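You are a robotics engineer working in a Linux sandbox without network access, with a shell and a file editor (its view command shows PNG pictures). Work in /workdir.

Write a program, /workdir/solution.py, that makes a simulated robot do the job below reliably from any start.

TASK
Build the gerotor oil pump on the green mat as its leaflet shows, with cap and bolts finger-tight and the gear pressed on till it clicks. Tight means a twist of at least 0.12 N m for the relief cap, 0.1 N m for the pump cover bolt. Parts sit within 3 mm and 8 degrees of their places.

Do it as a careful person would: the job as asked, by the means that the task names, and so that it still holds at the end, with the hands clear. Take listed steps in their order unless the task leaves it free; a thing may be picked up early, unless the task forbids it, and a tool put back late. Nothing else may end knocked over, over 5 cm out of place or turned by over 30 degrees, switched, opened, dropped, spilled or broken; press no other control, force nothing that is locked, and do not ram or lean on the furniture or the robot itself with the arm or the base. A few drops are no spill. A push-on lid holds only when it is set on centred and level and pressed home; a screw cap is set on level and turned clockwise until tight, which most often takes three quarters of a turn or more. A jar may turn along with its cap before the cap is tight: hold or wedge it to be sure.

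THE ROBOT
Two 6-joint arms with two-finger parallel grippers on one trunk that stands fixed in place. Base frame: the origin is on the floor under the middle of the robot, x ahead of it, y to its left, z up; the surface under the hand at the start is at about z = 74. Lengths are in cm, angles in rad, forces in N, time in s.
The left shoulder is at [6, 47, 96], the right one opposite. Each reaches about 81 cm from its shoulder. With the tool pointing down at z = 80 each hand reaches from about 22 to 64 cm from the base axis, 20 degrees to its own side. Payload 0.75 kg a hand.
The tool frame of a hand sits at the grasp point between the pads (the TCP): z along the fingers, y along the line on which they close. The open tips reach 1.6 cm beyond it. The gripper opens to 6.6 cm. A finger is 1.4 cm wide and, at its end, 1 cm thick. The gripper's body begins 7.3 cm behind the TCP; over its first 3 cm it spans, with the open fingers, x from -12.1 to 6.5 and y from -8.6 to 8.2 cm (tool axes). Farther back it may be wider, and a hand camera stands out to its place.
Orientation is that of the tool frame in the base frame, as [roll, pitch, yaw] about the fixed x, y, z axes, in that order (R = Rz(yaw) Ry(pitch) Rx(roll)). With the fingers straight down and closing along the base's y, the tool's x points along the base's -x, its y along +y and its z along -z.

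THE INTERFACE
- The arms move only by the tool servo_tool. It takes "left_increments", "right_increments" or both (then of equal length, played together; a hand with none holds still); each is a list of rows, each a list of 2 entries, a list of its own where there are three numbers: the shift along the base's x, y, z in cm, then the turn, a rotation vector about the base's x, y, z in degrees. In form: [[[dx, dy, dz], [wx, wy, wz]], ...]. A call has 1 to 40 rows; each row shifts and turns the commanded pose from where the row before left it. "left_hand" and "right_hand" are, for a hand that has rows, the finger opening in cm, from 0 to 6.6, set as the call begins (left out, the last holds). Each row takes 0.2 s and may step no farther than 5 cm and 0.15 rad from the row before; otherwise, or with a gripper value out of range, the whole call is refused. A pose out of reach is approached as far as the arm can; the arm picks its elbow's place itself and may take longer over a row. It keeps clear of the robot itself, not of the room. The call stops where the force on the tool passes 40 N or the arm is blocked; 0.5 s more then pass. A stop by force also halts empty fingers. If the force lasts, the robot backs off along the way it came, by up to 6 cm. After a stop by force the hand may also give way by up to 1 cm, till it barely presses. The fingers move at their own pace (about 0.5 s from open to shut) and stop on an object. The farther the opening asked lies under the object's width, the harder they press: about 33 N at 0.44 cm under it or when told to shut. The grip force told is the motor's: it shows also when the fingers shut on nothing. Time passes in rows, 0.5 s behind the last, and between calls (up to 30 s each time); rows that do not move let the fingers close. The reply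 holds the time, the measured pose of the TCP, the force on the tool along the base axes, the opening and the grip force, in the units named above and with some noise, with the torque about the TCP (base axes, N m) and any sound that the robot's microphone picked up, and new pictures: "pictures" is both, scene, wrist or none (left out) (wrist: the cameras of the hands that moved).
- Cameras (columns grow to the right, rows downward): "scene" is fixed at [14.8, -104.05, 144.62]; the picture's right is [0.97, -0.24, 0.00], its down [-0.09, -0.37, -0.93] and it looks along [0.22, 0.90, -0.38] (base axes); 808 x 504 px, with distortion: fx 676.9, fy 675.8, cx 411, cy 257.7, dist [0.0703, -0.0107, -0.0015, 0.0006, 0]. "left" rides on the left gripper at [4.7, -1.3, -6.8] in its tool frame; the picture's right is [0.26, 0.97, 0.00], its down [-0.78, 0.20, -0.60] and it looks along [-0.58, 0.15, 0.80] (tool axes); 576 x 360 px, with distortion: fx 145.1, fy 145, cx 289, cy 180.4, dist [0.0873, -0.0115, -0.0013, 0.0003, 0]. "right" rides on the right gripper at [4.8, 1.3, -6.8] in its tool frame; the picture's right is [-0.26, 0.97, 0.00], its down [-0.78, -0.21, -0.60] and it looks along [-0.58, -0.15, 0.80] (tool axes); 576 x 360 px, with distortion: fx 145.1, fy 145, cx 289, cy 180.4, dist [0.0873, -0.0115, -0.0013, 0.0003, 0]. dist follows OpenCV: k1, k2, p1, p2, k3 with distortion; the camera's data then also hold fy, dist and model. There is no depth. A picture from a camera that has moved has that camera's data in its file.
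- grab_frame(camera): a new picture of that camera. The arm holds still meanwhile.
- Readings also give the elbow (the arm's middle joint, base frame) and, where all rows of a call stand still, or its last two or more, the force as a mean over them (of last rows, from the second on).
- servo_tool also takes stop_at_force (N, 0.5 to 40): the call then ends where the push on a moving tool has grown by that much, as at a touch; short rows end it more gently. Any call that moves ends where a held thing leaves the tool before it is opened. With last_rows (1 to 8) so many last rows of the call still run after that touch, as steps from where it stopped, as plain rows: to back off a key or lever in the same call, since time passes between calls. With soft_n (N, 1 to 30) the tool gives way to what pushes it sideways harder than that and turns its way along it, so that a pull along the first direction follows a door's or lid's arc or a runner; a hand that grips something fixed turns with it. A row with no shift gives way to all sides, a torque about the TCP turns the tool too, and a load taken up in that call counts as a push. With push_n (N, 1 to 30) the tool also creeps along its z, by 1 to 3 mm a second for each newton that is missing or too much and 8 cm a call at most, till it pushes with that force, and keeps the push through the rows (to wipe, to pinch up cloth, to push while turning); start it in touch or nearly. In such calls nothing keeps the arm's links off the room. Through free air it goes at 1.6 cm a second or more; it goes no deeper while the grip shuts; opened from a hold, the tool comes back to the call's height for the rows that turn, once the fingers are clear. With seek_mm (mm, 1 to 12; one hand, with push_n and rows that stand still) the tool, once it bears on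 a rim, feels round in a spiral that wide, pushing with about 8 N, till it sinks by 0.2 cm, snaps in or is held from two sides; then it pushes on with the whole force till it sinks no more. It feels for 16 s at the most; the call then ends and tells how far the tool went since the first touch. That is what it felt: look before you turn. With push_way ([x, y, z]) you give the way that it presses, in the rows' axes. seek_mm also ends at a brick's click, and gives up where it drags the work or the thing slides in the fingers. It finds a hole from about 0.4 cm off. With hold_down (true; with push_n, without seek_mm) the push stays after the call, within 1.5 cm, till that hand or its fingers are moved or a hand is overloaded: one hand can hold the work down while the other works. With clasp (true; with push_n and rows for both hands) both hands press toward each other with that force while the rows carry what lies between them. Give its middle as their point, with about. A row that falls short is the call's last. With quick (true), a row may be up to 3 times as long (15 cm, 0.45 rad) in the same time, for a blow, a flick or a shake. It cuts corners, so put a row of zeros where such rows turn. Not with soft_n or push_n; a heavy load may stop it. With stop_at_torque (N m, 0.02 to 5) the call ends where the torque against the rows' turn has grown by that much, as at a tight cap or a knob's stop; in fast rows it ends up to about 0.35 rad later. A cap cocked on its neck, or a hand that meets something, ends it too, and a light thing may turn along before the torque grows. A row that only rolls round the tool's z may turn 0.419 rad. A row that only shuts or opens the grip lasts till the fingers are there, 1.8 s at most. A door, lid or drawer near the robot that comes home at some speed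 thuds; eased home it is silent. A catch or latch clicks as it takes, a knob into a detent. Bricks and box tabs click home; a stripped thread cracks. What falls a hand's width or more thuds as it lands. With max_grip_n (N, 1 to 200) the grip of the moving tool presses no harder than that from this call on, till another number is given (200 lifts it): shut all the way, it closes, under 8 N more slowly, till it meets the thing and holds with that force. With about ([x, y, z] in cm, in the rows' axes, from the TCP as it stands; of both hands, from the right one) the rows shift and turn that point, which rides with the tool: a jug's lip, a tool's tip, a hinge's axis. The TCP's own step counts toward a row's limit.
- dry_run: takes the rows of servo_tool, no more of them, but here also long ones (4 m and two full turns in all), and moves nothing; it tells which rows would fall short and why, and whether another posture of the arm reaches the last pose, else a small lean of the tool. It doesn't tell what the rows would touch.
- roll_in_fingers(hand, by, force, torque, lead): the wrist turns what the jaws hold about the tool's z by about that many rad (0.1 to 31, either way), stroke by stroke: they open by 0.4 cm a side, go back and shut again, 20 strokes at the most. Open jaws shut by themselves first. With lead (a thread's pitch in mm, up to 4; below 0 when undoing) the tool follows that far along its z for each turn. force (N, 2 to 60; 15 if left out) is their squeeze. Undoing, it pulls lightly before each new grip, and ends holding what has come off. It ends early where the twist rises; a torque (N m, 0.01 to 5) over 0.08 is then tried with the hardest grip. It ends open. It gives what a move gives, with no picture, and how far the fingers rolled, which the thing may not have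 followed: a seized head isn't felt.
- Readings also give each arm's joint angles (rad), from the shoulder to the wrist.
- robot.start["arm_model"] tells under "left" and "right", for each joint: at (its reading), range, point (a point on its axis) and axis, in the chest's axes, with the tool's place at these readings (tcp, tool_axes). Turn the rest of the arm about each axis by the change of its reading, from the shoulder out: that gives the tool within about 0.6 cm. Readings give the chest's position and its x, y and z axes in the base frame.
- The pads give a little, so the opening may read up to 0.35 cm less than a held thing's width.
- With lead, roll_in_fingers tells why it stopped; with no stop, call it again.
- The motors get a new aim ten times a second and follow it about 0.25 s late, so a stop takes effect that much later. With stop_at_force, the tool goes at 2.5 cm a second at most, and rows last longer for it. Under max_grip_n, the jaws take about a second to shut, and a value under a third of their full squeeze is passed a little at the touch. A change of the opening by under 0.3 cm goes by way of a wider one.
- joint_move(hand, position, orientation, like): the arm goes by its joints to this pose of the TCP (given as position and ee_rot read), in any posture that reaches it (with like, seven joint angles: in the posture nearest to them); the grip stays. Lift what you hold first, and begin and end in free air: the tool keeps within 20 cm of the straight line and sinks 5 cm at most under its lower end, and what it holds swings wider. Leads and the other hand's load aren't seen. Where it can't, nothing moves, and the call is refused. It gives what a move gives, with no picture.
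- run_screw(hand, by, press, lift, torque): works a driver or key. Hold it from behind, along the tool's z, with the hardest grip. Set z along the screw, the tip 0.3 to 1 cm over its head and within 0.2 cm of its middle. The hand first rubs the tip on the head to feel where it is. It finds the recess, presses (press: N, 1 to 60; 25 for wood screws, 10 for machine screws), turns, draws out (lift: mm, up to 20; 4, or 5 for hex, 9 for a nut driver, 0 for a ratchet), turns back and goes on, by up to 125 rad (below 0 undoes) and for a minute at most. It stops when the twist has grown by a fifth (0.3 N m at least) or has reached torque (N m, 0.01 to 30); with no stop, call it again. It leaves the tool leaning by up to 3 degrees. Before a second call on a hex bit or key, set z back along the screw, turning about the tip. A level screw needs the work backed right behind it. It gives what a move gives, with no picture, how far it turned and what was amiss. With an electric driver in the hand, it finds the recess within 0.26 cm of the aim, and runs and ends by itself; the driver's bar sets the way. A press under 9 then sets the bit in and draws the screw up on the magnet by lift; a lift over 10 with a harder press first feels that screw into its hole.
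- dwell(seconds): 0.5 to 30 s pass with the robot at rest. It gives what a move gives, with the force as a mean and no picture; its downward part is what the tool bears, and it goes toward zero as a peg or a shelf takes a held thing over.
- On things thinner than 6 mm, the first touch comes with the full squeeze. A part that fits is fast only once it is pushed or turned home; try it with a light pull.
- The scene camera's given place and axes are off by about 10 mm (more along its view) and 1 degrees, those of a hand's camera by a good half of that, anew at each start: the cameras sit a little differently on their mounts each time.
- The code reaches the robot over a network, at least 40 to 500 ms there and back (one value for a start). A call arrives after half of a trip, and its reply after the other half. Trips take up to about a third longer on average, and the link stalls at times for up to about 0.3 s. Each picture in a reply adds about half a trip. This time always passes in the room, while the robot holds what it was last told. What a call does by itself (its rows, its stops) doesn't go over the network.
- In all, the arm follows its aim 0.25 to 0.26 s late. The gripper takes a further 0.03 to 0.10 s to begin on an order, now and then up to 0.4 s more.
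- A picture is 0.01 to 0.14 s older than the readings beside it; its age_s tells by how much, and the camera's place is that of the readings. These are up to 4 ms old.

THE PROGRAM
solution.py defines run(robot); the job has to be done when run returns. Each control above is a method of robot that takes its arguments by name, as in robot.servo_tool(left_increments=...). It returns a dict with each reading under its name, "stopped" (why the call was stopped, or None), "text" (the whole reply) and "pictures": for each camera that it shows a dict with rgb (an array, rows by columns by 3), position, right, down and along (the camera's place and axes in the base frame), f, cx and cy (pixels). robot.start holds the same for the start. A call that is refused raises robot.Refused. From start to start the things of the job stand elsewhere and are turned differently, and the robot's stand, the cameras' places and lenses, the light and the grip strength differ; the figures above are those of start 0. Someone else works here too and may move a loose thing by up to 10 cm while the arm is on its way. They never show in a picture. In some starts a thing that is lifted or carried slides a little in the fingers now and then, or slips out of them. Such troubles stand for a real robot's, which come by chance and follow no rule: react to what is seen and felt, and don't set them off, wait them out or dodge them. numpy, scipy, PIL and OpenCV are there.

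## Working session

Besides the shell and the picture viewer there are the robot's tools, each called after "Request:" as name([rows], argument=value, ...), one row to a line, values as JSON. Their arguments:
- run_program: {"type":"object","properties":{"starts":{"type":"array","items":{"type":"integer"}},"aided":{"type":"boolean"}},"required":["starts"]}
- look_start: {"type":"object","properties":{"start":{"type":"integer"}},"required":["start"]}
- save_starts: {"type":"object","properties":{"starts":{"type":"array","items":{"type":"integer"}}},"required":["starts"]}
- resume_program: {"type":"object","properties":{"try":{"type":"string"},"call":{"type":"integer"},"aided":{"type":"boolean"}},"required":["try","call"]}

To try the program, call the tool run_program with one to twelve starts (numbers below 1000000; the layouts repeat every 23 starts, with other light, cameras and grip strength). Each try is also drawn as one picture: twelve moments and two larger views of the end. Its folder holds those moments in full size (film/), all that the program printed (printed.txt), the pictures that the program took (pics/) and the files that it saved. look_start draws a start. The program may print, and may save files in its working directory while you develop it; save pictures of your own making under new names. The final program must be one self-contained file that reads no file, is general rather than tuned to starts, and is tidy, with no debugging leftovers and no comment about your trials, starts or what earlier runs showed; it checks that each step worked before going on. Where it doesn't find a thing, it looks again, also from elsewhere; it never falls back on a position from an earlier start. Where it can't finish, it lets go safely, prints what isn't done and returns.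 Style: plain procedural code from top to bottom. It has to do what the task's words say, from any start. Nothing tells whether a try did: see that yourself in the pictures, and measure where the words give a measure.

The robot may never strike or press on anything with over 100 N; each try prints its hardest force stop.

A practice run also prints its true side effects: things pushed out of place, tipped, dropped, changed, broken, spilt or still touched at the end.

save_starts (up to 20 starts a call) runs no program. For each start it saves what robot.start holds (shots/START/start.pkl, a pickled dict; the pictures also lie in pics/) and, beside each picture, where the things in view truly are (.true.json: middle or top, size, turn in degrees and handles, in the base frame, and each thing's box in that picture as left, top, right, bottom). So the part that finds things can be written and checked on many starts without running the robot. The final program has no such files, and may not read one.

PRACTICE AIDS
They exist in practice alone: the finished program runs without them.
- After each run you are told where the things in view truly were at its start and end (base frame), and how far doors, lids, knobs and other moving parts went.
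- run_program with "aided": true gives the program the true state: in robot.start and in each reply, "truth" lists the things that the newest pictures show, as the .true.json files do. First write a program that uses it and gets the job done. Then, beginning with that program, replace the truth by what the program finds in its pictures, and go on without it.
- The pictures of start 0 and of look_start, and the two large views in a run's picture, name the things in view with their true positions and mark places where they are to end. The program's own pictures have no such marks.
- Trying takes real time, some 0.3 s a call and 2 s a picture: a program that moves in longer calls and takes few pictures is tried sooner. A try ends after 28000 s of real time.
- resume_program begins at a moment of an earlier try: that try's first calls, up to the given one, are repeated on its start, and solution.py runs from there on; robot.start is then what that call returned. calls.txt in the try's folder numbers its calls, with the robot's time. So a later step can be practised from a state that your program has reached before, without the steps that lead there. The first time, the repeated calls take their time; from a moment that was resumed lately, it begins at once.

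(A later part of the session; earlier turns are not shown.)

```bash
cd /workdir; cat src/s7_plan.py
```

```text
# ---------------------------------------------------------------- reach and room

REACH = 59.0
CORNERS = np.array([(x, side * y, z) for side in (-1, 1) for x, y, z in ((7, 2.8, -6.5), (-12.3, 3, -9.5), (0, 8.7, -7.2))])


def tilt_of(tools):
    return np.arccos(np.clip(-tools[..., 2, 2], -1, 1))


def awkwardness(hand, tools):
    """A cost for each of any number of tool poses; endless where the arm can't go or the gripper meets the mat."""
    stretch, joints = postures(hand, tools)
    twist, pitch, roll = np.abs(joints[..., 3]), joints[..., 4], np.abs(joints[..., 5])
    lowest = tools[..., 2, 3] + (tools[..., 2, :3] @ CORNERS.T).min(-1)
    possible = (stretch < REACH) & (stretch > 24) & (pitch > 0.25) & (pitch < 2) & (twist < 1.9) & (roll < 2.4)
    possible &= (lowest > MAT + 0.8) & (joints[..., 1] < 1.18)
    cost = 2 * tilt_of(tools) + 0.4 * twist + 0.2 * roll + 2 * np.maximum(0, 0.6 - pitch) + 0.1 * np.maximum(0, stretch - 56)
    cost += 10 * np.maximum(0, joints[..., 1] - 1.1) + 60 * np.maximum(0, joints[..., 1] - 1.14)
    return np.where(possible, cost, np.inf)


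def raised(hand, tool, height):
    """The tool so much higher, and drawn toward the shoulder if it would be out of reach there."""
    tool = frame(UP * height) @ tool
    stretch, joints = postures(hand, tool)
    return frame(-1.1 * max(0.0, stretch - REACH - 0.4) * heading(-joints[0])) @ tool


def points_on(names):
    return np.vstack([np.zeros((0, 3))] + [carry(where(name), shape_of(name)["rims"][::3]) for name in names])


def standing(skip=()):
    """The things that are known and not in a hand."""
    return [name for name in THINGS if known(name) and name not in skip and world["parent"][name] not in HANDS]


def obstacles(skip=()):
    return np.vstack([world["walls"], points_on(standing(skip))])


def room_round(tool, boxes, points):
    """The least distance from boxes in the tool's frame to the points."""
    local = carry(inverse(tool), points)
    local = local[(np.abs(local - (-2, 0, -7)) < (14, 12, 17)).all(1), None]
    outside = np.maximum(np.maximum(boxes[:, :, 0] - local, local - boxes[:, :, 1]), 0)
    return np.sqrt((outside ** 2).sum(2).min(initial=81))


def best_of(hand, tools, costs, boxes, points, onward=None):
    """The cost and the index of the best of these tool poses, with heed to the room round the gripper,
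    also on its way through any onward shifts."""
    costs, best = costs + awkwardness(hand, tools), (np.inf, None)
    for index in np.argsort(costs)[:150]:
        if costs[index] >= best[0]:
            break
        shifts = np.zeros((1, 3)) if onward is None else np.linspace(0, onward[index], 1 + int(np.ceil(length(onward[index]))))
        room = min(room_round(frame(shift) @ tools[index], boxes, points) for shift in shifts)
        cost = costs[index] + 0.5 / min(room + 1e-6, 2) - 0.25
        if room > 0.25 and cost < best[0]:
            best = cost, index
    return best


def travel(hand, goal, opening=None):
    """Goes up, across and down to a pose in free air, no higher than it takes to clear everything on the way."""
    arm, start, points = world[hand], where(hand), obstacles()
    boxes = gripper_boxes(max(arm["opening"], opening or 0))
    for name in children_of(hand):
        outline = carry(world["pose"][name], shape_of(name)["rims"])
        boxes = np.vstack([boxes, np.c_[outline.min(0), outline.max(0)][None]])
    ways = []
    for level in max(start[2, 3], goal[2, 3]) + np.arange(0, 14, 1.5):
        ends = [raised(hand, pose, level - pose[2, 3]) for pose in (start, goal)]
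        joints = [joints_for(hand, pose) for pose in ends]
        if joints[0] is None or joints[1] is None:
            continue
        tools = np.array([forward(arm["chain"], step + arm["error"])[0] for step in np.linspace(*joints, 16)])
        lowest = tools[:, 2, 3] + (tools[:, None, 2, :3, None] * boxes).min(3).sum(2).min(1)
        room = min(lowest.min() - MAT, *(room_round(tool, boxes, points) for tool in tools))
        ways.append((room - 0.03 * level, level, ends))
        if room > 1.5:
            break
    if not ways:
        raise RuntimeError(f"the {hand} arm has no way to go")
    _, level, ends = max(ways, key=lambda way: way[0])
    restate(hand, arm["aim"])
    if level > start[2, 3] + 0.5:
        move(hand, ends[0], pace=1.5)
    if level > goal[2, 3] + 0.5:
        move(hand, ends[1], opening=opening)
    move(hand, goal, pace=2.5 if level <= goal[2, 3] + 0.5 else 1.5, opening=opening)


def side_of(hand):
    return 1 if hand == "left" else -1


def park(hand):
    travel(hand, tool_pose((24, 34 * side_of(hand), MAT + 30), -0.7 * side_of(hand)))


def call_on(hand):
    """Only one arm is over the mat at a time."""
    if world["working"] != hand:
        park(HANDS[hand == "left"])
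        world["working"] = hand

# ---------------------------------------------------------------- grips and places

TILTS = np.array([0, 0.13, 0.25, 0.36, 0.47, 0.58, 0.69, 0.8])
# For each kind: the fingertips' height on it, its width there, the degrees between facings, and the cost of fitting it aslant.
HOLDS = {"outer rotor": (0.9, 5.5, 15, 12), "inner rotor": (2.1, 1.2, 15, 4), "plunger": (0.85, 1.2, 12, 5),
         "spring": (1.35, 1.1, 15, 4), "gear": (1.05, 2.18, 15, 4), "cap": (0.95, 2.17, 15, 6), "bolt": (0.6, 1.3, 60, 4),
         "cover": (0.85, 2.76, 15, 4), "body": (1.6, 1.1, 0, 0)}
# Masses in kg, and the moment in kg cm, with that of the arm itself, that a shoulder lifts with some to spare.
MASSES, STRENGTH = {"body": 0.35, "outer rotor": 0.14, "inner rotor": 0.12, "gear": 0.12, "cover": 0.11}, 143.0


def lying(pose):
    return lean_of(pose) > 1.2


def propped(pose):
    return 0.25 < lean_of(pose) <= 1.2


def grip_at(point, facing, tilt):
    return tool_pose(point + 0.35 * abs(np.sin(tilt)) * UP + 0.3 * np.sin(tilt) * heading(facing), facing, tilt)


def wall_grips():
    """The grips astride the body's wall in which the fingers keep clear of its ears, its ports and its tower."""
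    def clear(grip, opening, least):
        points = carry(inverse(grip), bulk)
        hulls = [ConvexHull(solid).equations for solid in finger_solids(opening)]
        return all((points @ planes[:, :3].T + planes[:, 3]).max(1).min() > least for planes in hulls)
    bulk, grips = SHAPES["body"]["bulk"][SHAPES["body"]["bulk"][:, 2] > 1.5], []
    for angle in np.radians([-149, -90, -31, *range(34, 67, 8), *range(114, 147, 8)]):
        point = heading(angle) * (3.43 + ECCENTRIC * np.cos(angle) / 2) + UP * HOLDS["body"][0]
        grips += [grip_at(point, angle + side * np.pi / 2, tilt) for side in (-1, 1) for tilt in TILTS]
    return np.array([grip for grip in grips if clear(grip, 2.0, -0.1) and clear(grip, 2.8, 0.0)])


WALL_GRIPS = wall_grips()


def grips_of(name, pose):
    """The tool's poses, in the part's own frame, for all grips on a part that rests as this pose does."""
    height, _, step, _ = HOLDS[kind_of(name)]
    if name == "body":
        return WALL_GRIPS
    if lying(pose) or propped(pose):
        above = np.arctan2(pose[2, 1], pose[2, 0])
        ways = [(above + np.pi * (side > 0), side * (lean_of(pose) - tilt)) for side in (-1, 1) for tilt in TILTS]
    else:
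        ways = [(facing, tilt) for facing in np.radians(range(0, 360, step)) for tilt in TILTS]
    grips = np.array([grip_at(UP * height, facing, tilt) for facing, tilt in ways])
    tools = pose @ grips
    lowest = tools[:, 2, 3] + tools[:, 2, :3] @ TIP - 0.5 * np.abs(tools[:, 2, 0])
    floor = carry(pose, shape_of(name)["rims"])[:, 2].min()
    grips[:, :3, 3] += np.maximum(0, max(MAT + 0.15, floor + 0.3 * (floor > MAT + 2)) - lowest)[:, None] * pose[2, :3]
    return grips


def opening_for(name):
    return min(WIDE, HOLDS[kind_of(name)][1] + 1.4)


def drags_for(hand, name, tools):
    """How far a part has to be drawn toward the shoulder before that is strong enough to lift it with each of these grips."""
    shoulder = world[hand]["chain"]["points"][1, :2]
    wrist, tips = (np.linalg.norm(tools[..., :2, 3] - back * tools[..., :2, 2] - shoulder, axis=-1) for back in (WRIST, 0))
    elbow = ARM / 2 * np.sin(postures(hand, tools)[1][..., 1] + 0.2)
    moment = 1.17 * elbow + 1.14 * wrist + 0.53 * tips + MASSES.get(name, 0) * from_shoulder(hand, where(name)[:3, 3])[0]
    return (moment - STRENGTH) / 2.4


def inward(hand, name):
    return -heading(from_shoulder(hand, where(name)[:3, 3])[1])


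def free_run(hand, name):
    """How far a part can be drawn over the mat toward the shoulder without meeting another."""
    steps = np.arange(0, 13, 0.5)
    places = np.array([frame(step * inward(hand, name)) @ where(name) for step in steps])
    room = clearances(name, places, obstacles([name] + children_of(name)))
    return steps[np.cumprod(room > min(1.2, room[0] - 0.01)).sum() - 1] * (world["parent"][name] is None)


def lane_of(hand, name, least=1):
    """Points on a part all along the way that it has to be drawn before it can be lifted."""
    tools = where(name) @ grips_of(name, where(name))
    drag = drags_for(hand, name, tools)[np.isfinite(awkwardness(hand, tools))].min(initial=12)
    return np.vstack([points_on([name]) + step * inward(hand, name) for step in np.arange(0, max(drag + 1, least))])


def widened(points, margin):
    return np.vstack([points] + [points + margin * heading(angle) for angle in np.arange(8) * np.pi / 4])


def loose_near(points, distance, skip):
    """The loose parts within a level distance of any of the points, the nearest first."""
    gaps = {name: clearances(name, where(name)[None], points)[0] for name in children_of(None) if name in SEATS and name != skip}
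    return [name for name in sorted(gaps, key=gaps.get) if gaps[name] < distance]


def best_grip(hand, name, grips, costs):
    """The cost and the index of the best grip on a part. Grips beside the cap's flats, or like failed ones, count as worse."""
    tools = where(name) @ grips
    drags, run = drags_for(hand, name, tools), free_run(hand, name)
    costs = costs + 0.25 * np.maximum(0, drags + 1) + np.where(drags < run + 2.5, np.maximum(0, drags - run), np.inf)
    if name == "cap" and not lying(where(name)):
        costs = costs + 8 * np.abs(wrap(facing_of(grips), np.pi / 3))
    for failed in world["failed"]:
        costs = costs + 1.0 * (np.linalg.norm((tools - failed) * (1, 1, 1, 0.2), axis=(1, 2)) < 0.7)
    points = obstacles([name] + children_of(name) + [world["parent"][name]])
    onward = np.clip(drags, 0, run)[:, None] * inward(hand, name)
    return best_of(hand, tools, costs, gripper_boxes(opening_for(name)), points, onward)


def pump_at(site):
    """Points on the finished pump."""
    return carry(site, np.vstack([shape_of(name)["rims"][::5] + seat for name, seat in {"body": 0, **SEATS}.items()]))


def hemmed_in(site):
    """The loose parts that neither hand would get at, on account of the finished pump at this site."""
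    def free(name, points):
        tools, boxes = where(name) @ grips_of(name, where(name)), gripper_boxes(opening_for(name)) + (-0.3, 0.3)
        return any(best_of(hand, tools, 0, boxes, points)[1] is not None for hand in HANDS)
    fixed = obstacles(["body"] + [name for name in SEATS if name not in RACK_HOLES])
    return [name for name in children_of(None)
            if name in SEATS and not free(name, np.vstack([fixed, pump_at(site)])) and free(name, fixed)]


def seats_of(name):
    """The poses on the body, as it is believed to be, in which a part may end up."""
    x, y, z = SEATS[name]
    yaws = np.arange(18) * np.pi / 9
    if name == "inner rotor":
        yaws = 1.25 * yaw_of(world["pose"]["outer rotor"]) + np.arange(4) * np.pi / 2
    if name == "cover":
        yaws = (0, np.pi)
    return np.array([upright(x, y, z, yaw) for yaw in yaws])


def fitting_costs(name, grips):
    """How awkward it is for the main hand to fit a part with each of these grips."""
    cost = HOLDS[kind_of(name)][3] * tilt_of(grips)
    if world["parent"].get("outer rotor") != "body" and name != "outer rotor":
        return cost
    return cost + awkwardness(world["main"], (where("body") @ seats_of(name))[:, None] @ grips).min(0)


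def headroom(points):
    """How far points on the mat lie from the leaflet at the height of the gripper's body."""
    return cKDTree(world["walls"][np.abs(world["walls"][:, 2] - MAT - 15) < 2, :2]).query(points)[0]


def site_costs(hand, places):
    """How ill a hand can work from straight above on a body at each of these places."""
    points = (places @ np.array([[*SEATS[name], 1] for name in ("cap", "bolt 1", "bolt 2", "gear")]).T)[:, :2].transpose(0, 2, 1)
    far = np.linalg.norm(points - world[hand]["chain"]["points"][1, :2], axis=2)
    free = headroom(points).min(1)
    cost = 0.25 * np.maximum(0, far.max(1) - 53) + 0.2 * np.maximum(0, 34 - far.min(1)) + 0.3 * np.maximum(0, 16 - free)
    return np.where((far.max(1) < 57) & (far.min(1) > 26) & (free > 13.5), cost, 12 + far.max(1) / 4)


def place_costs(name, places):
    """What it would still take to fit a part that rested, in like manner, at each of these places."""
    hand = world["main"]
    if name == "body":
        costs, grips = site_costs(hand, places), WALL_GRIPS[tilt_of(WALL_GRIPS) > 0.5]
        return costs + (costs > 12) * np.minimum(np.min([awkwardness(hand, places @ grip) for grip in grips], axis=0), 5)
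    grips = grips_of(name, places[0])
    costs = np.min([awkwardness(hand, places @ grip) + cost for grip, cost in zip(grips, fitting_costs(name, grips))], axis=0)
    costs += 0.3 * np.maximum(0, 18 - headroom(places[:, :2, 3]))
    return np.minimum(costs, 12 + np.linalg.norm(places[:, :2, 3] - world[hand]["chain"]["points"][1, :2], axis=1) / 4)


def footprints(name, places):
    outline = shape_of(name)["rims"] @ places[0, :3, :3].T
    outline = outline[np.argmax(outline[:, :2] @ ring(1, count=20).T, axis=0)] @ places[0, :3, :3]
    return (places[:, :2, :3] @ np.vstack([outline, outline / 2]).T + places[:, :2, 3:]).transpose(0, 2, 1)


def clearances(name, places, points):
    return cKDTree(points[:, :2]).query(footprints(name, places))[0].min(1)


def mat_places(name, rest):
    """A grid of places wholly on the green mat for a part that rests like this pose."""
    pose, half = world["mat"]
    steps = [np.linspace(-size, size, int(size / 0.9)) for size in half]
    spots = np.array([pose @ frame((x, y, 0)) for x in steps[0] for y in steps[1]])
    turns = np.array([upright(0, 0, rest[2, 3] - MAT, yaw) @ frame(axes=rest) for yaw in np.arange(12) * np.pi / 6])
    places = (spots[:, None] @ turns).reshape(-1, 4, 4)
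    inside = np.abs((footprints(name, places) - pose[:2, 3]) @ pose[:2, :2]) < half - (1.5 if name == "body" else 0.5)
    return places[inside.all((1, 2))]


def can_stand(name):
    return kind_of(name) not in ("bolt", "inner rotor")


def free_places(name, keep_clear=np.zeros((0, 3))):
    """Places on the mat with room for a part, upright or as it lies, each with what it would cost to go on from there."""
    pose, others = where(name), np.vstack([points_on(standing([name] + children_of(name))), keep_clear])
    rests = [upright(0, 0, MAT)] * can_stand(name)
    if lying(pose) or (not rests and world["parent"][name] in HANDS):
        rests.append(frame(UP * (MAT - points_on([name])[:, 2].min())) @ pose)
    found, costs, least = [np.zeros((0, 4, 4))], [np.zeros(0)], 2.6 if name == "body" else 1.7
    for rest in rests:
        places = mat_places(name, rest)
        room = clearances(name, places, others)
        places, room = places[room > least], room[room > least]
        if len(places):
            found.append(places)
            costs.append(place_costs(name, places) + 2.5 / np.minimum(room, 6) + 3 * np.maximum(0, 2.6 - room))
    places = np.concatenate(found)
    return places, np.concatenate(costs) + 0.015 * np.linalg.norm(places[:, :3, 3] - pose[:3, 3], axis=1)


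def best_place(hand, name, grip, places, costs):
    return best_of(hand, places @ grip, costs, gripper_boxes(opening_for(name)), obstacles([name] + children_of(name)))


def best_shift(name, keep_clear=np.zeros((0, 3))):
    """(cost, hand, grip, place) for the best way to set a part down elsewhere."""
    (places, costs), grips, best = free_places(name, keep_clear), grips_of(name, where(name)), (np.inf, None, None, None)
    for hand in HANDS:
        onward = np.array([(awkwardness(hand, places @ grip) + costs).min(initial=np.inf) if possible else np.inf
                           for grip, possible in zip(grips, np.isfinite(awkwardness(hand, where(name) @ grips)))])
        for _ in range(4):
            cost, index = best_grip(hand, name, grips, onward)
            if index is None or cost >= best[0]:
                break
            rest_cost, place = best_place(hand, name, grips[index], places, costs)
            cost += rest_cost - onward[index] + 0.5 * (hand != world["main"])
            if cost < best[0]:
                best = cost, hand, grips[index], places[place]
            onward[index] = np.inf
    return best


def best_site(hand, bother=1.5):
    """(cost, place, parts in the way) for where this hand had best build the pump, if it is such a bother to move the body."""
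    places = np.concatenate([where("body")[None], mat_places("body", upright(0, 0, MAT))])
    elsewhere = np.arange(len(places)) > 0
    needed = np.where(elsewhere, 2.7, 2.0)
    costs = site_costs(hand, places) + np.where(clearances("body", places, points_on(["rack"])) > needed, 0, np.inf)
    loose = [name for name in standing(["body", "rack"]) if world["parent"][name] is None]
    blocked = np.reshape([clearances("body", places, points_on([name])) < needed for name in loose], (len(loose), len(places)))
    costs += 1.5 * blocked.sum(0) + bother * elsewhere
    best = np.argmin(costs)
    return costs[best], places[best], [name for name, hit in zip(loose, blocked[:, best]) if hit]


def choose_arm():
    """The arm that builds the pump is the one that gets best at the rack, the parts and a site for the body."""
    costs = {}
    for hand in HANDS:
        costs[hand] = best_site(hand)[0] + 6 * world["balked"].count(hand)
        costs[hand] += 6 * np.isinf(awkwardness(hand, where("body") @ WALL_GRIPS)).all()
        for name in SEATS:
            grips = grips_of(name, where(name))
            cost = (awkwardness(hand, where(name) @ grips) + HOLDS[kind_of(name)][3] * tilt_of(grips)).min()
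            costs[hand] += min(cost, 30 if name in RACK_HOLES else 3)
    world["main"] = min(HANDS, key=costs.get)
```

```bash
cd /workdir; cat src/s9_job.py
```

```text
# ---------------------------------------------------------------- handling a part

# The height on the body at which a part begins to enter, how far it is led in, how far will do,
# and by how much the camera misjudges the held part along the tool's x.
ENTRIES = {"outer rotor": (BODY_TOP, 0.55, 0.3, 0.05), "inner rotor": (BODY_TOP, 1.4, 1.05, 0.0),
           "plunger": (NECK_TOP, 0.6, 0.33, -0.05), "spring": (NECK_TOP, 1.1, 0.7, -0.05),
           "cap": (NECK_TOP + 0.5, 0.85, 0.66, -0.05), "bolt": (BODY_TOP + PLATE + 1.5, 0.8, 0.48, -0.04),
           "cover": (POCKET_FLOOR + SHAFT_TOP, 4.15, 3.75, 0.03), "gear": (POCKET_FLOOR + SHAFT_TOP, 1.9, 1.2, -0.05)}
# Where the aim lies at each try, along the tool's x and y.
PROBES = [(0, 0), (0, 0), (-0.12, 0), (0.12, 0), (0, 0.13), (0, -0.13)]


def expect(hand, name, shift):
    """Measures a thing that may have moved a little since it was last seen. Gives all the things that are seen."""
    doubt(name, [shift, shift, 0, 0, 0, shift / 6], LEVEL)
    seen = look(hand)
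    if name not in seen:
        raise RuntimeError(f"the {name} is not where it was")
    return seen


def withdraw(hand, heights=(0.8, 4), pace=0.8):
    start = where(hand)
    for height in heights:
        move(hand, raised(hand, start, height), pace=pace)


def blocked(hand, goal, short):
    """Goes down to a goal. Tells whether the hand stays so much short of it, even with more force than sticking joints take."""
    return lower(hand, goal) > short and lower(hand, goal, force=8) > short


def descend(hand, name, goal, hover):
    """Lowers the open fingers round a part. They come down anew if the arm has sunk or strayed from the goal."""
    for _ in range(3):
        settle(hand, raised(hand, goal, hover), tolerance=0.1)
        if blocked(hand, goal, 0.35):
            raise RuntimeError(f"the fingers met something on their way to the {name}")
        press(hand, 0)
        look(hand)
        miss = miss_of(hand, goal)
        if abs(miss[2]) < 0.23 and length(miss[:2]) < 0.25:
            break


def check_hold(view, name):
    """Measures a held part anew, as it may have slid, swung or spun between the fingertips. Tells whether it is seen.
    On a small part a swing or a shift along the line of sight can't be made out, so it is taken only to slide."""
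    tool, large = where(view["hand"]), paint_of(name) == GREY
    turns, droop = name in ("body", "cover", "inner rotor", "cap"), 0.03 if name in ("body", "cover") else 0.006
    tips = carry(inverse(world["pose"][name]), TIP)
    shifts = (0.02, 0.02, 0.12) if large else (0.008, 0.008, 0.07)
    doubt(name, [*shifts, droop, droop, 0.04 if turns else 0.01], LEVEL, tips)
    if match(view, name)["score"] > 0.52 and measure(view, name):
        return True
    if large:
        doubt(name, [0.15, 0.02, 0.2, 2 * droop, 0.06, 0.01], tool, tips)
    slides = np.arange(0, 3.6 if name == "inner rotor" else 1.1, 0.5 if large else 0.25)
    slips = np.array([(slide, swing, spin) for slide in slides for swing in (0, -0.22, 0.22)[:1 + 2 * large]
                      for spin in (0, -0.13, 0.13, -0.26, 0.26)[:1 + 4 * turns]])
    pose, down = frame(-TIP) @ world["pose"][name], -tool[2, :3]
    steps = [inverse(pose) @ frame(slide * down, turn(spin * down) @ turn((0, swing, 0))) @ pose for slide, swing, spin in slips]
    return measure_among(view, name, steps, (slips != 0) @ (0.03 if large else 0.1, 0.08, 0.02))


def draw_in(hand, name, distance):
    if distance > 0.3:
        move(hand, frame(distance * inward(hand, name)) @ where(hand), pace=0.7, free=False)


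def pick(hand, name, grip):
    def goal(height):
        return raised(hand, where(name) @ grip, height)
    tall = top_of(name)[2] - carry(goal(0), TIP)[2]
    world["astray"].add(name)
    world["failed"].append(goal(0))
    call_on(hand)
    travel(hand, goal(tall + 2.5), opening_for(name))
    expect(hand, name, 0.15)
    move(hand, goal(min(tall, 1.3) + 0.6), pace=1)
    expect(hand, name, 0.03)
    descend(hand, name, goal(0), min(tall, 1.3) + 0.6)
    pause(hand, 3, 0)
    width = HOLDS[kind_of(name)][1]
    if not 0.85 * width - 0.35 < world[hand]["opening"] < width + 0.45:
        raise RuntimeError(f"the fingers did not get the {name}")
    drag = min(drags_for(hand, name, where(hand)), free_run(hand, name))
    attach(name, hand)
    pose = world["pose"][name]
    displace(name, inverse(pose) @ frame((0, -carry(pose @ grip, TIP)[1], 0)) @ pose)
    doubt(name, [0.04, 0.04, 0.02, 0.005, 0.005, 0.05], where(hand))
    look(hand)
    draw_in(hand, name, drag)
    world[hand]["sag"] = world[hand]["sag"] + 14 * MASSES.get(name, 0) * rates_at(hand, pose[:3, 3])[2] / STIFFNESS
    withdraw(hand, (0.6, 1.8, 3.2) if name in RACK_HOLES else (1.2, 3.5))
    world["failed"].pop()
    check_hold(picture_by(hand), name)


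def let_go(hand, name, parent, pose):
    """Opens the fingers and draws back. The part is taken to come to rest at a pose on the parent."""
    press(hand, 0)
    if parent is None:
        stand(name, pose, (0.3, 0.1), 0.002 + 0.05 * lying(pose))
    else:
        set_node(name, parent, pose, [0.04, 0.04, 0.15, 0.01, 0.01, 0.06])
    pause(hand, 3, world[hand]["opening"] + 1.3)
    withdraw(hand)


def put(hand, name, place):
    def goal(height):
        return raised(hand, place @ inverse(world["pose"][name]), height)
    travel(hand, goal(2))
    view = picture_by(hand)
    check_hold(view, name)
    measure_all(view)
    if blocked(hand, goal(-0.3), 0.9):
        raise RuntimeError(f"the {name} met something as it was set down")
    let_go(hand, name, None, frame((*where(name)[:2, 3], place[2, 3]), place))
    if name in look(hand) and can_stand(name):
        world["astray"].discard(name)


def set_down(hand, name):
    """Puts a held part on the best free place that the hand can reach with the grip that it has."""
    places, costs = free_places(name)
    index = best_place(hand, name, inverse(world["pose"][name]), places, costs)[1]
    if index is None:
        raise RuntimeError(f"there is no room to set the {name} down")
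    put(hand, name, places[index])


def shift(name, plan):
    _, hand, grip, place = plan
    pick(hand, name, grip)
    put(hand, name, place)


def clear_away(names, keep_clear):
    """Moves one of these parts, the one moved the least so far, clear of the given points. Tells whether any could be."""
    for name in sorted(names, key=world["cleared"].count):
        inspect(name)
        plan = best_shift(name, keep_clear)
        if plan[1]:
            world["cleared"].append(name)
            shift(name, plan)
            return True
    return False


def make_room(name, keep_clear=np.zeros((0, 3))):
    """Moves a neighbour away from a part that can't be brought any nearer."""
    lane = lane_of(min(HANDS, key=lambda hand: from_shoulder(hand, where(name)[:3, 3])[0]), name, 10)
    if not clear_away(loose_near(lane, 8, name), np.vstack([widened(lane[::4], 3), keep_clear])):
        raise RuntimeError(f"there is no way to get at the {name}")


def place_body():
    """Sees to it that the body stands on the mat where the main hand can work on it from straight above."""
    choose_arm()
    bother = 1.5
    for _ in range(9):
        inspect("body")
        _, site, in_the_way = best_site(world["main"], bother)
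        stays, present = length(gap(site, where("body"))) < 0.01, place_costs("body", where("body")[None])
        lane = points_on(["body"]) if stays else lane_of(world["main"], "body")
        if clear_away(in_the_way + loose_near(lane, 1.3, "body"), np.vstack([widened(pump_at(site), 1.5), lane])):
            continue
        plan = None if stays else best_shift("body")
        helps = plan and plan[1] and place_costs("body", plan[3][None]) < max(2, present - 0.4)
        site = plan[3] if helps else where("body") if present < 12 else site
        if clear_away(hemmed_in(site), np.vstack([widened(pump_at(site), 1.5), lane])):
            continue
        if helps:
            shift("body", plan)
            bother += 1
        elif present < 12:
            return
        else:
            make_room("body", widened(pump_at(site), 1.5))
    world["balked"].append(world["main"])
    raise RuntimeError("the body could not be brought within reach")


def fetch(name):
    """Gets a part into the main hand, by way of a nearer place on the mat where that makes it easier to fit."""
    hand = world["main"]
    for _ in range(6):
        if world["parent"][name] is None:
            inspect(name)
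        grips = grips_of(name, where(name))
        cost, index = best_grip(hand, name, grips, fitting_costs(name, grips))
        plan = best_shift(name) if cost > 2.5 else (np.inf, None, None, None)
        if index is not None and cost < plan[0] + 0.5:
            return pick(hand, name, grips[index])
        if plan[1] and (length(gap(plan[3], where(name))) > 1.5 or lying(where(name))):
            shift(name, plan)
        else:
            make_room(name)
    raise RuntimeError(f"the {name} could not be brought within reach")


def choose_seat(hand, name):
    """The way to turn the held part on the body that suits the arm and leaves the body in the camera's sight."""
    seats, (entry, depth, _, _) = seats_of(name), ENTRIES[kind_of(name)]
    tools = where("body") @ frame(UP * (entry - depth + 0.3 - SEATS[name][2])) @ seats @ inverse(world["pose"][name])
    outward = where("body")[:3, :3] @ (*SEATS[name][:2], 0) / 5
    boxes = np.delete(gripper_boxes(opening_for(name)), [0, 4], axis=0)
    index = best_of(hand, tools, 0.3 + 0.3 * tools[:, :3, 0] @ outward, boxes, obstacles())[1]
    if index is None:
        raise RuntimeError(f"the {name} is held in a way in which it can't be fitted")
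    return seats[index]


def insert(name):
    """Leads the held part into its seat, and tries again, a little to the side, where it bears on a rim."""
    hand, (entry, depth, enough, bias) = world["main"], ENTRIES[kind_of(name)]
    chosen, offset, height = choose_seat(hand, name), np.zeros(3), entry
    partner = {"inner rotor": "outer rotor", "bolt": "cover"}.get(kind_of(name))

    def seat():
        return min(seats_of(name), key=lambda pose: length(gap(pose, chosen)))

    def goal(level):
        place = seat()
        if partner == "cover":
            holes = carry(world["pose"]["cover"], [(-EAR, 0, PLATE), (EAR, 0, PLATE)])
            place[:2, 3] += 0.9 * (holes[np.argmax(holes @ place[:3, 3])] - place[:3, 3])[:2]
        return where("body") @ frame(UP * (level - place[2, 3])) @ place @ inverse(world["pose"][name]) @ frame(offset)

    def foot():
        return carry(world["pose"][name], UP * shape_of(name)["bounds"][0, 2])

    def too_low():
        return name in ("outer rotor", "plunger") and carry(inverse(world["pose"][name]), TIP)[2] < enough + 0.15
    travel(hand, raised(hand, goal(entry), 2))
    view = picture_by(hand)
    held = check_hold(view, name)
    doubt("body", [0.25, 0.25, 0, 0, 0, 0.04])
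    if "body" not in measure_all(view):
        travel(hand, raised(hand, goal(entry) @ frame((-4, 0, 0)), 2))
        expect(hand, "body", 0.05)
        travel(hand, raised(hand, goal(entry), 2))
    move(hand, goal(entry + 0.5), pace=0.8)
    for x, y in PROBES:
        offset = np.array([x + bias, y, 0])
        for _ in range(3):
            settle(hand, goal(height + 0.4), foot())
            held |= name in expect(hand, "body", 0.02)
            if length(miss_of(hand, goal(height), foot())[:2]) < 0.07:
                break
        held &= not too_low()
        if not held:
            break
        height = entry - depth + lower(hand, goal(entry - depth), foot())
        if entry - height > enough:
            return seat()
        move(hand, goal(height + 0.6), pace=0.5)
        view = picture_by(hand)
        if paint_of(name) == GREY:
            doubt(name, [0, 0, 0, 0, 0.06, 0], where(hand), carry(inverse(world["pose"][name]), TIP))
        held = check_hold(view, name)
        if partner:
            doubt(partner, [0, 0, 0, 0, 0, 0.06])
            measure(view, partner)
        doubt("body", [0.1, 0.1, 0, 0, 0, 0.02])
    if not held:
        withdraw(hand)
        set_down(hand, name)
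    raise RuntimeError(f"the {name} did not go in" if held else f"the {name} was not seen to sit well in the fingers")
```

```bash
cd /workdir; cat src/s9z_run.py
```

```text
# ---------------------------------------------------------------- the steps of the leaflet

PITCH, FLAT = 0.125, np.pi / 3
# How far above its seat a part stands before it is screwed or pressed home.
PROUD = {"cap": 0.7, "bolt": 0.72, "gear": 0.3}


def home_of(name):
    return np.array(SEATS[name] if world["parent"][name] == "body" else RACK_HOLES[name][:3, 3])


def height_of(name):
    """How far a part stands above its seat or its hole in the rack."""
    return world["pose"][name][2, 3] - home_of(name)[2]


def stand_home(name, height, yaw, spin):
    """Takes a part to stand upright in its seat or hole, turned by about this yaw and no higher than it can."""
    proud = PROUD.get(kind_of(name), 0) * (world["parent"][name] == "body")
    pose = upright(*home_of(name) + UP * np.clip(height, 0, 1.1 * proud), yaw)
    set_node(name, world["parent"][name], pose, [0.03, 0.03, 0.03 + 0.08 * proud, 0.003, 0.003, spin])


def shows_home(view, name):
    """Whether a picture shows a part where it is believed to stand on the body or in the rack.
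    Only its inner edges count, as the body's own outline looks like that of the cover or a rotor."""
    if not measure(view, world["parent"][name]):
        return False
    share = paint_share(view, name, view["back"] @ relate(view["hand"], name)[0])
    if name == "plunger":
        return share > 0.06
    if not measure_turned(view, name) or share < 0.3 or lean_of(world["pose"][name]) > 0.15:
        return False
    pose, edges = view["back"] @ relate(view["hand"], name)[0], edges_of(view, name)
    score = fit_pose(view, pose, edges[np.hypot(edges[:, 0], edges[:, 1]) < 2.4], 1e4 * np.eye(6), pose, (1.5,))["score"]
    return score > 0.42 and -0.3 < height_of(name) < 0.3 + 1.5 * PROUD.get(kind_of(name), 0)


def check_home(name, slack=0.05):
    """Looks for a part in its seat or hole, give or take some slack, from where the hand is and then from elsewhere."""
    parent, pose, eyes = world["parent"][name], world["pose"][name], []
    for attempt in range(4):
        set_node(name, parent, pose, [slack, slack, 0.15 + slack, slack / 4, slack / 4, 0.06])
        if parent == "body":
            doubt("body", np.multiply([0.15, 0.15, 0, 0, 0, 0.03], 1 + attempt))
        view = view_of(top_of(name), 11, eyes) if attempt else picture_by(world["working"])
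        if view is not None and shows_home(view, name):
            stand_home(name, height_of(name), yaw_of(world["pose"][name]), 0.02)
            return True
    return False


def regain(name):
    """After a mishap, finds the body again, and then the part: in its seat, in the rack or somewhere on the mat."""
    doubt("body", [0.3, 0.3, 0, 0, 0, 0.06])
    view = view_of(top_of("body"), 15)
    if world["parent"]["cover"] == "body":
        doubt("cover", [0, 0, 0, 0, 0, 0.03])
    if view is None or match(view, "body")["score"] < 0.6 or "body" not in measure_all(view):
        inspect("body") if children_of("body") else place_body()
    if world["parent"][name] in HANDS or (world["parent"][name] is None and name not in world["astray"]):
        return
    last, proud = where(name), frame(UP * PROUD.get(kind_of(name), 0))
    homes = {"body": proud @ seats_of(name)[0], "rack": RACK_HOLES.get(name), world["parent"][name]: world["pose"][name]}
    for parent in ("body", "rack"):
        if homes.get(parent) is not None and length(gap(where(parent) @ homes[parent], last)[:2]) < 6:
            set_node(name, parent, homes[parent], np.zeros(6))
            if check_home(name, 0.2):
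                return
    stand(name, upright(*last[:2, 3], MAT, yaw_of(last)), (1.0, 0.2))
    world["astray"].add(name)


def over_head(hand, name):
    """The tool straight over a part on the body, with the wrist's axis on the seat's, the fingers on two flats,
    and the camera above the body, or one of its ears, as far as the wrist allows."""
    x, y, z = SEATS[name]
    tips = carry(where("body"), (x, y, z + height_of(name) + HOLDS[kind_of(name)][0]))
    bearing = from_shoulder(hand, tips)[1]
    outward = wrap(yaw_of(where("body")) + np.arctan2(y, x) - bearing, 2 * np.pi if x or y else np.pi)
    facing = bearing + np.clip(outward, -1.8, 1.8)
    return tool_pose(tips, facing + wrap(yaw_of(where(name)) - facing, FLAT)) @ frame((0.25, 0, 0))


def tip_height(hand):
    """How far the fingertips are above the body's foot."""
    return carry(relate("body", hand)[0], TIP)[2]


def reach_down(hand, name):
    call_on(hand)
    travel(hand, raised(hand, over_head(hand, name), 3.5), opening_for(name))
    expect(hand, "body", 0.15)
    move(hand, raised(hand, over_head(hand, name), 1.8), pace=1)
    expect(hand, "body", 0.03)
    descend(hand, name, over_head(hand, name), 1.8)


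def take_hold(hand, name):
    """Shuts the fingers on a part that stands on the body. Tells whether they have it where they should."""
    width = HOLDS[kind_of(name)][1]
    drive(hand, [pressing_aim(hand, 0)] * 3, 0)
    return width - 0.35 < world[hand]["opening"] < 1.12 * width


def release(hand, name):
    press(hand, 0)
    pause(hand, 3, opening_for(name))


def roll(hand, angle, pace=0.35, sink=0.0, **options):
    """Turns the wrist, counterclockwise from above, while the hand sinks by so much."""
    aim = world[hand]["aim"]
    change = ROLL * angle + np.linalg.solve(rates_at(hand), np.r_[-sink * UP, 0, 0, 0])
    return drive(hand, np.linspace(aim, aim + change, 2 + int(abs(angle) / pace))[1:], **options)


def twist_of(hand, reply):
    """The torque with which the hand turns clockwise."""
    return -float(np.dot(reply[hand + "_ft_torque"], world[hand]["read"][:3, 2]))


def strain_of(hand):
    """The same torque, judged by how far the wrist trails its aim."""
    return 10 * (world[hand]["joints"] - world[hand]["aim"])[5]


def tighten(hand):
    """Turns on in small steps. Tells whether the twist that the screw takes comes to well over finger-tight.
    Pressing shifts the torque's reading, so only its rise counts. The turning ends before the head rolls in the fingers."""
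    restate(hand, world[hand]["joints"])
    press(hand, 14)
    rest = twist_of(hand, pause(hand, 3)) - strain_of(hand)
    twists, opening = [0.0] * 10, world[hand]["opening"]
    for step in range(16):
        twists.append((twist_of(hand, roll(hand, -0.03, 0.02)) - rest + strain_of(hand)) / 2)
        if max(np.mean(twists[-3:]) - 0.27, np.mean(twists[-6:]) - 0.22, np.mean(twists[-10:]) - 0.18) > 0:
            return True
        if world[hand]["opening"] > opening + 0.1 or (step > 6 and np.mean(twists[-5:]) < 0.12):
            break
    return np.convolve(twists, np.full(4, 0.25)).max() > 0.18


def stroke(hand, name):
    """Turns a cap or bolt that is in the fingers by two thirds of a turn, or till it is tight, and tells if it is.
    The hand presses down on it so that the body doesn't turn along. Fingertips that rub on the body prove nothing."""
    rest = twist_of(hand, press(hand, 11))
    start = world[hand]["joints"][5]
    reply = roll(hand, -4 * FLAT, 0.105, 2 / 3 * PITCH, stop_at_torque=0.08)
    resisted = (reply["stopped"] or twist_of(hand, reply) > rest + 0.13) and world[hand]["opening"] > 0.9
    tight = resisted and tighten(hand) and tip_height(hand) > TOWER_TOP + 0.2
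    height = height_of(name) + (world[hand]["joints"][5] - start) * PITCH / (2 * np.pi)
    stand_home(name, height, facing_of(where(hand)) - yaw_of(where("body")), 0.1)
    return tight


def note_miss(hand, name):
    """What a failed grip tells of a cap or bolt: the fingers were above its head, on a bolt's flange or on the cap's corners."""
    tips, height, opening = tip_height(hand) - SEATS[name][2], height_of(name), world[hand]["opening"]
    if opening < 0.9:
        height = min(height, tips - shape_of(name)["bounds"][1, 2])
    elif opening < 1.75:
        height = max(height, tips - 0.15)
    stand_home(name, height, yaw_of(world["pose"][name]) + FLAT / 3 * (opening > 1.75), 0.15)


def follow_body(hand, name, most):
    """Measures the body, which may have turned along with a screw by up to some angle. Tells whether it is seen."""
    view, pivot, yaws = picture_by(hand), frame(SEATS[name]), np.arange(0, most, 0.07)
    doubt("body", [0.15, 0.15, 0, 0, 0, 0.04], pivot=SEATS[name])
    steps = [pivot @ upright(0, 0, 0, -yaw) @ inverse(pivot) for yaw in yaws]
    return measure_among(view, "body", steps, yaws / 10) and "body" in measure_all(view)


def screw_in(name):
    hand, arm = world["main"], world[world["main"]]
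    reach_down(hand, name)
    for _ in range(26):
        roll(hand, FLAT * np.floor((2.8 - arm["aim"][5]) / FLAT))
        gripped = take_hold(hand, name)
        tight = gripped and stroke(hand, name)
        if not gripped:
            note_miss(hand, name)
        release(hand, name)
        if tight:
            withdraw(hand)
            follow_body(hand, name, 0.6)
            if check_home(name) and height_of(name) < 0.35:
                return
            raise RuntimeError(f"the {name} is stuck above its seat")
        roll(hand, joints_for(hand, over_head(hand, name))[5] - arm["aim"][5])
        if gripped and (follow_body(hand, name, 0.1) or follow_body(hand, name, 0.6)):
            settle(hand, over_head(hand, name), tolerance=0.12, level=0.12, tries=3)
        else:
            reach_down(hand, name)
    raise RuntimeError(f"the {name} did not come tight")


def skew_of(name):
    return wrap(yaw_of(world["pose"][name]), np.pi)


def true_up(name):
    """Turns the cover on the shaft till its holes stand over those of the body.
    It may turn as the fingers shut, so it is measured while they hold it."""
    hand = world["main"]
    for allowed in (0.035, 0.035, 0.05, 0.07, 0.09):
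        if abs(skew_of(name)) < allowed:
            return
        reach_down(hand, name)
        for _ in range(4 * take_hold(hand, name)):
            view = picture_by(hand)
            if not measure_turned(view, name) or name not in measure_all(view) or abs(skew_of(name)) < 0.015:
                break
            turn_joints(hand, -skew_of(name) * ROLL, free=False)
            stand_home(name, 0, yaw_of(world["pose"][name]) - skew_of(name), 0.02)
        release(hand, name)
        withdraw(hand)
        if not check_home(name):
            break
    raise RuntimeError(f"the {name} is not in line with the body")


def press_on(name):
    """Presses the gear down its shaft till it clicks."""
    hand = world["main"]
    reach_down(hand, name)
    if take_hold(hand, name):
        for force in (8, 13, 18, 18):
            press(hand, force)
    release(hand, name)
    withdraw(hand)
    if "snap" not in world["heard"] or not check_home(name):
        raise RuntimeError(f"the {name} did not click")


def fit(name):
    """Does one step of the leaflet, from whatever state an earlier attempt at it has left."""
    if name == "cap" and world["parent"]["spring"] != "body":
        fit("spring")
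    if world["parent"][name] != "body":
        if world["parent"][name] != world["main"]:
            fetch(name)
        world["heard"] = ""
        seat = insert(name)
        let_go(world["main"], name, "body", frame(UP * PROUD.get(kind_of(name), 0)) @ seat)
        if name == "bolt 1" and abs(skew_of("cover")) > 0.045:
            true_up("cover")
        if not check_home(name):
            raise RuntimeError(f"the {name} is not seen in its seat")
    finish = {"cap": screw_in, "cover": true_up, "bolt": screw_in, "gear": press_on}.get(kind_of(name))
    if finish:
        finish(name)


def back_off(for_good=False):
    """After a mishap the hand lets go of anything that it isn't carrying and rises.
    It sets down what it carries, unless that is a part which can't stand and will be tried again."""
    hand = world["working"]
    if hand is None:
        return
    press(hand, 0)
    pause(hand, 3, None if children_of(hand) else max(2.5, world[hand]["opening"] + 0.8))
    for name in children_of(hand):
        draw_in(hand, name, drags_for(hand, name, where(hand)))
    withdraw(hand, (2, 7), 1.5)
    for name in children_of(hand):
        if for_good or can_stand(name) or hand != world["main"] or lying(where(name)):
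            set_down(hand, name)


def persist(step, *arguments):
    """Tries a step till it works, a few times at most."""
    for attempt in range(9):
        try:
            if attempt:
                back_off()
                if step is fit:
                    regain(*arguments)
                if arguments == ("cap",) and world["parent"]["cap"] != "body":
                    regain("spring")
                for name in world["astray"] & set(children_of(None)):
                    inspect(name)
            step(*arguments)
            return True
        except Exception as trouble:
            print("Trouble:", trouble)
    return False


def run(robot):
    start_world(robot)
    steps = [("finding the kit", survey), ("placing the body", place_body)]
    steps += [(f"fitting the {name}", fit, name) for name in SEATS]
    while steps and persist(*steps[0][1:]):
        steps.pop(0)
    if steps:
        persist(back_off, True)
    if world["working"] is not None:
        persist(park, world["working"])
    print("Not done: " + ", ".join(step[0] for step in steps) + "." if steps else "The pump is built.")
```

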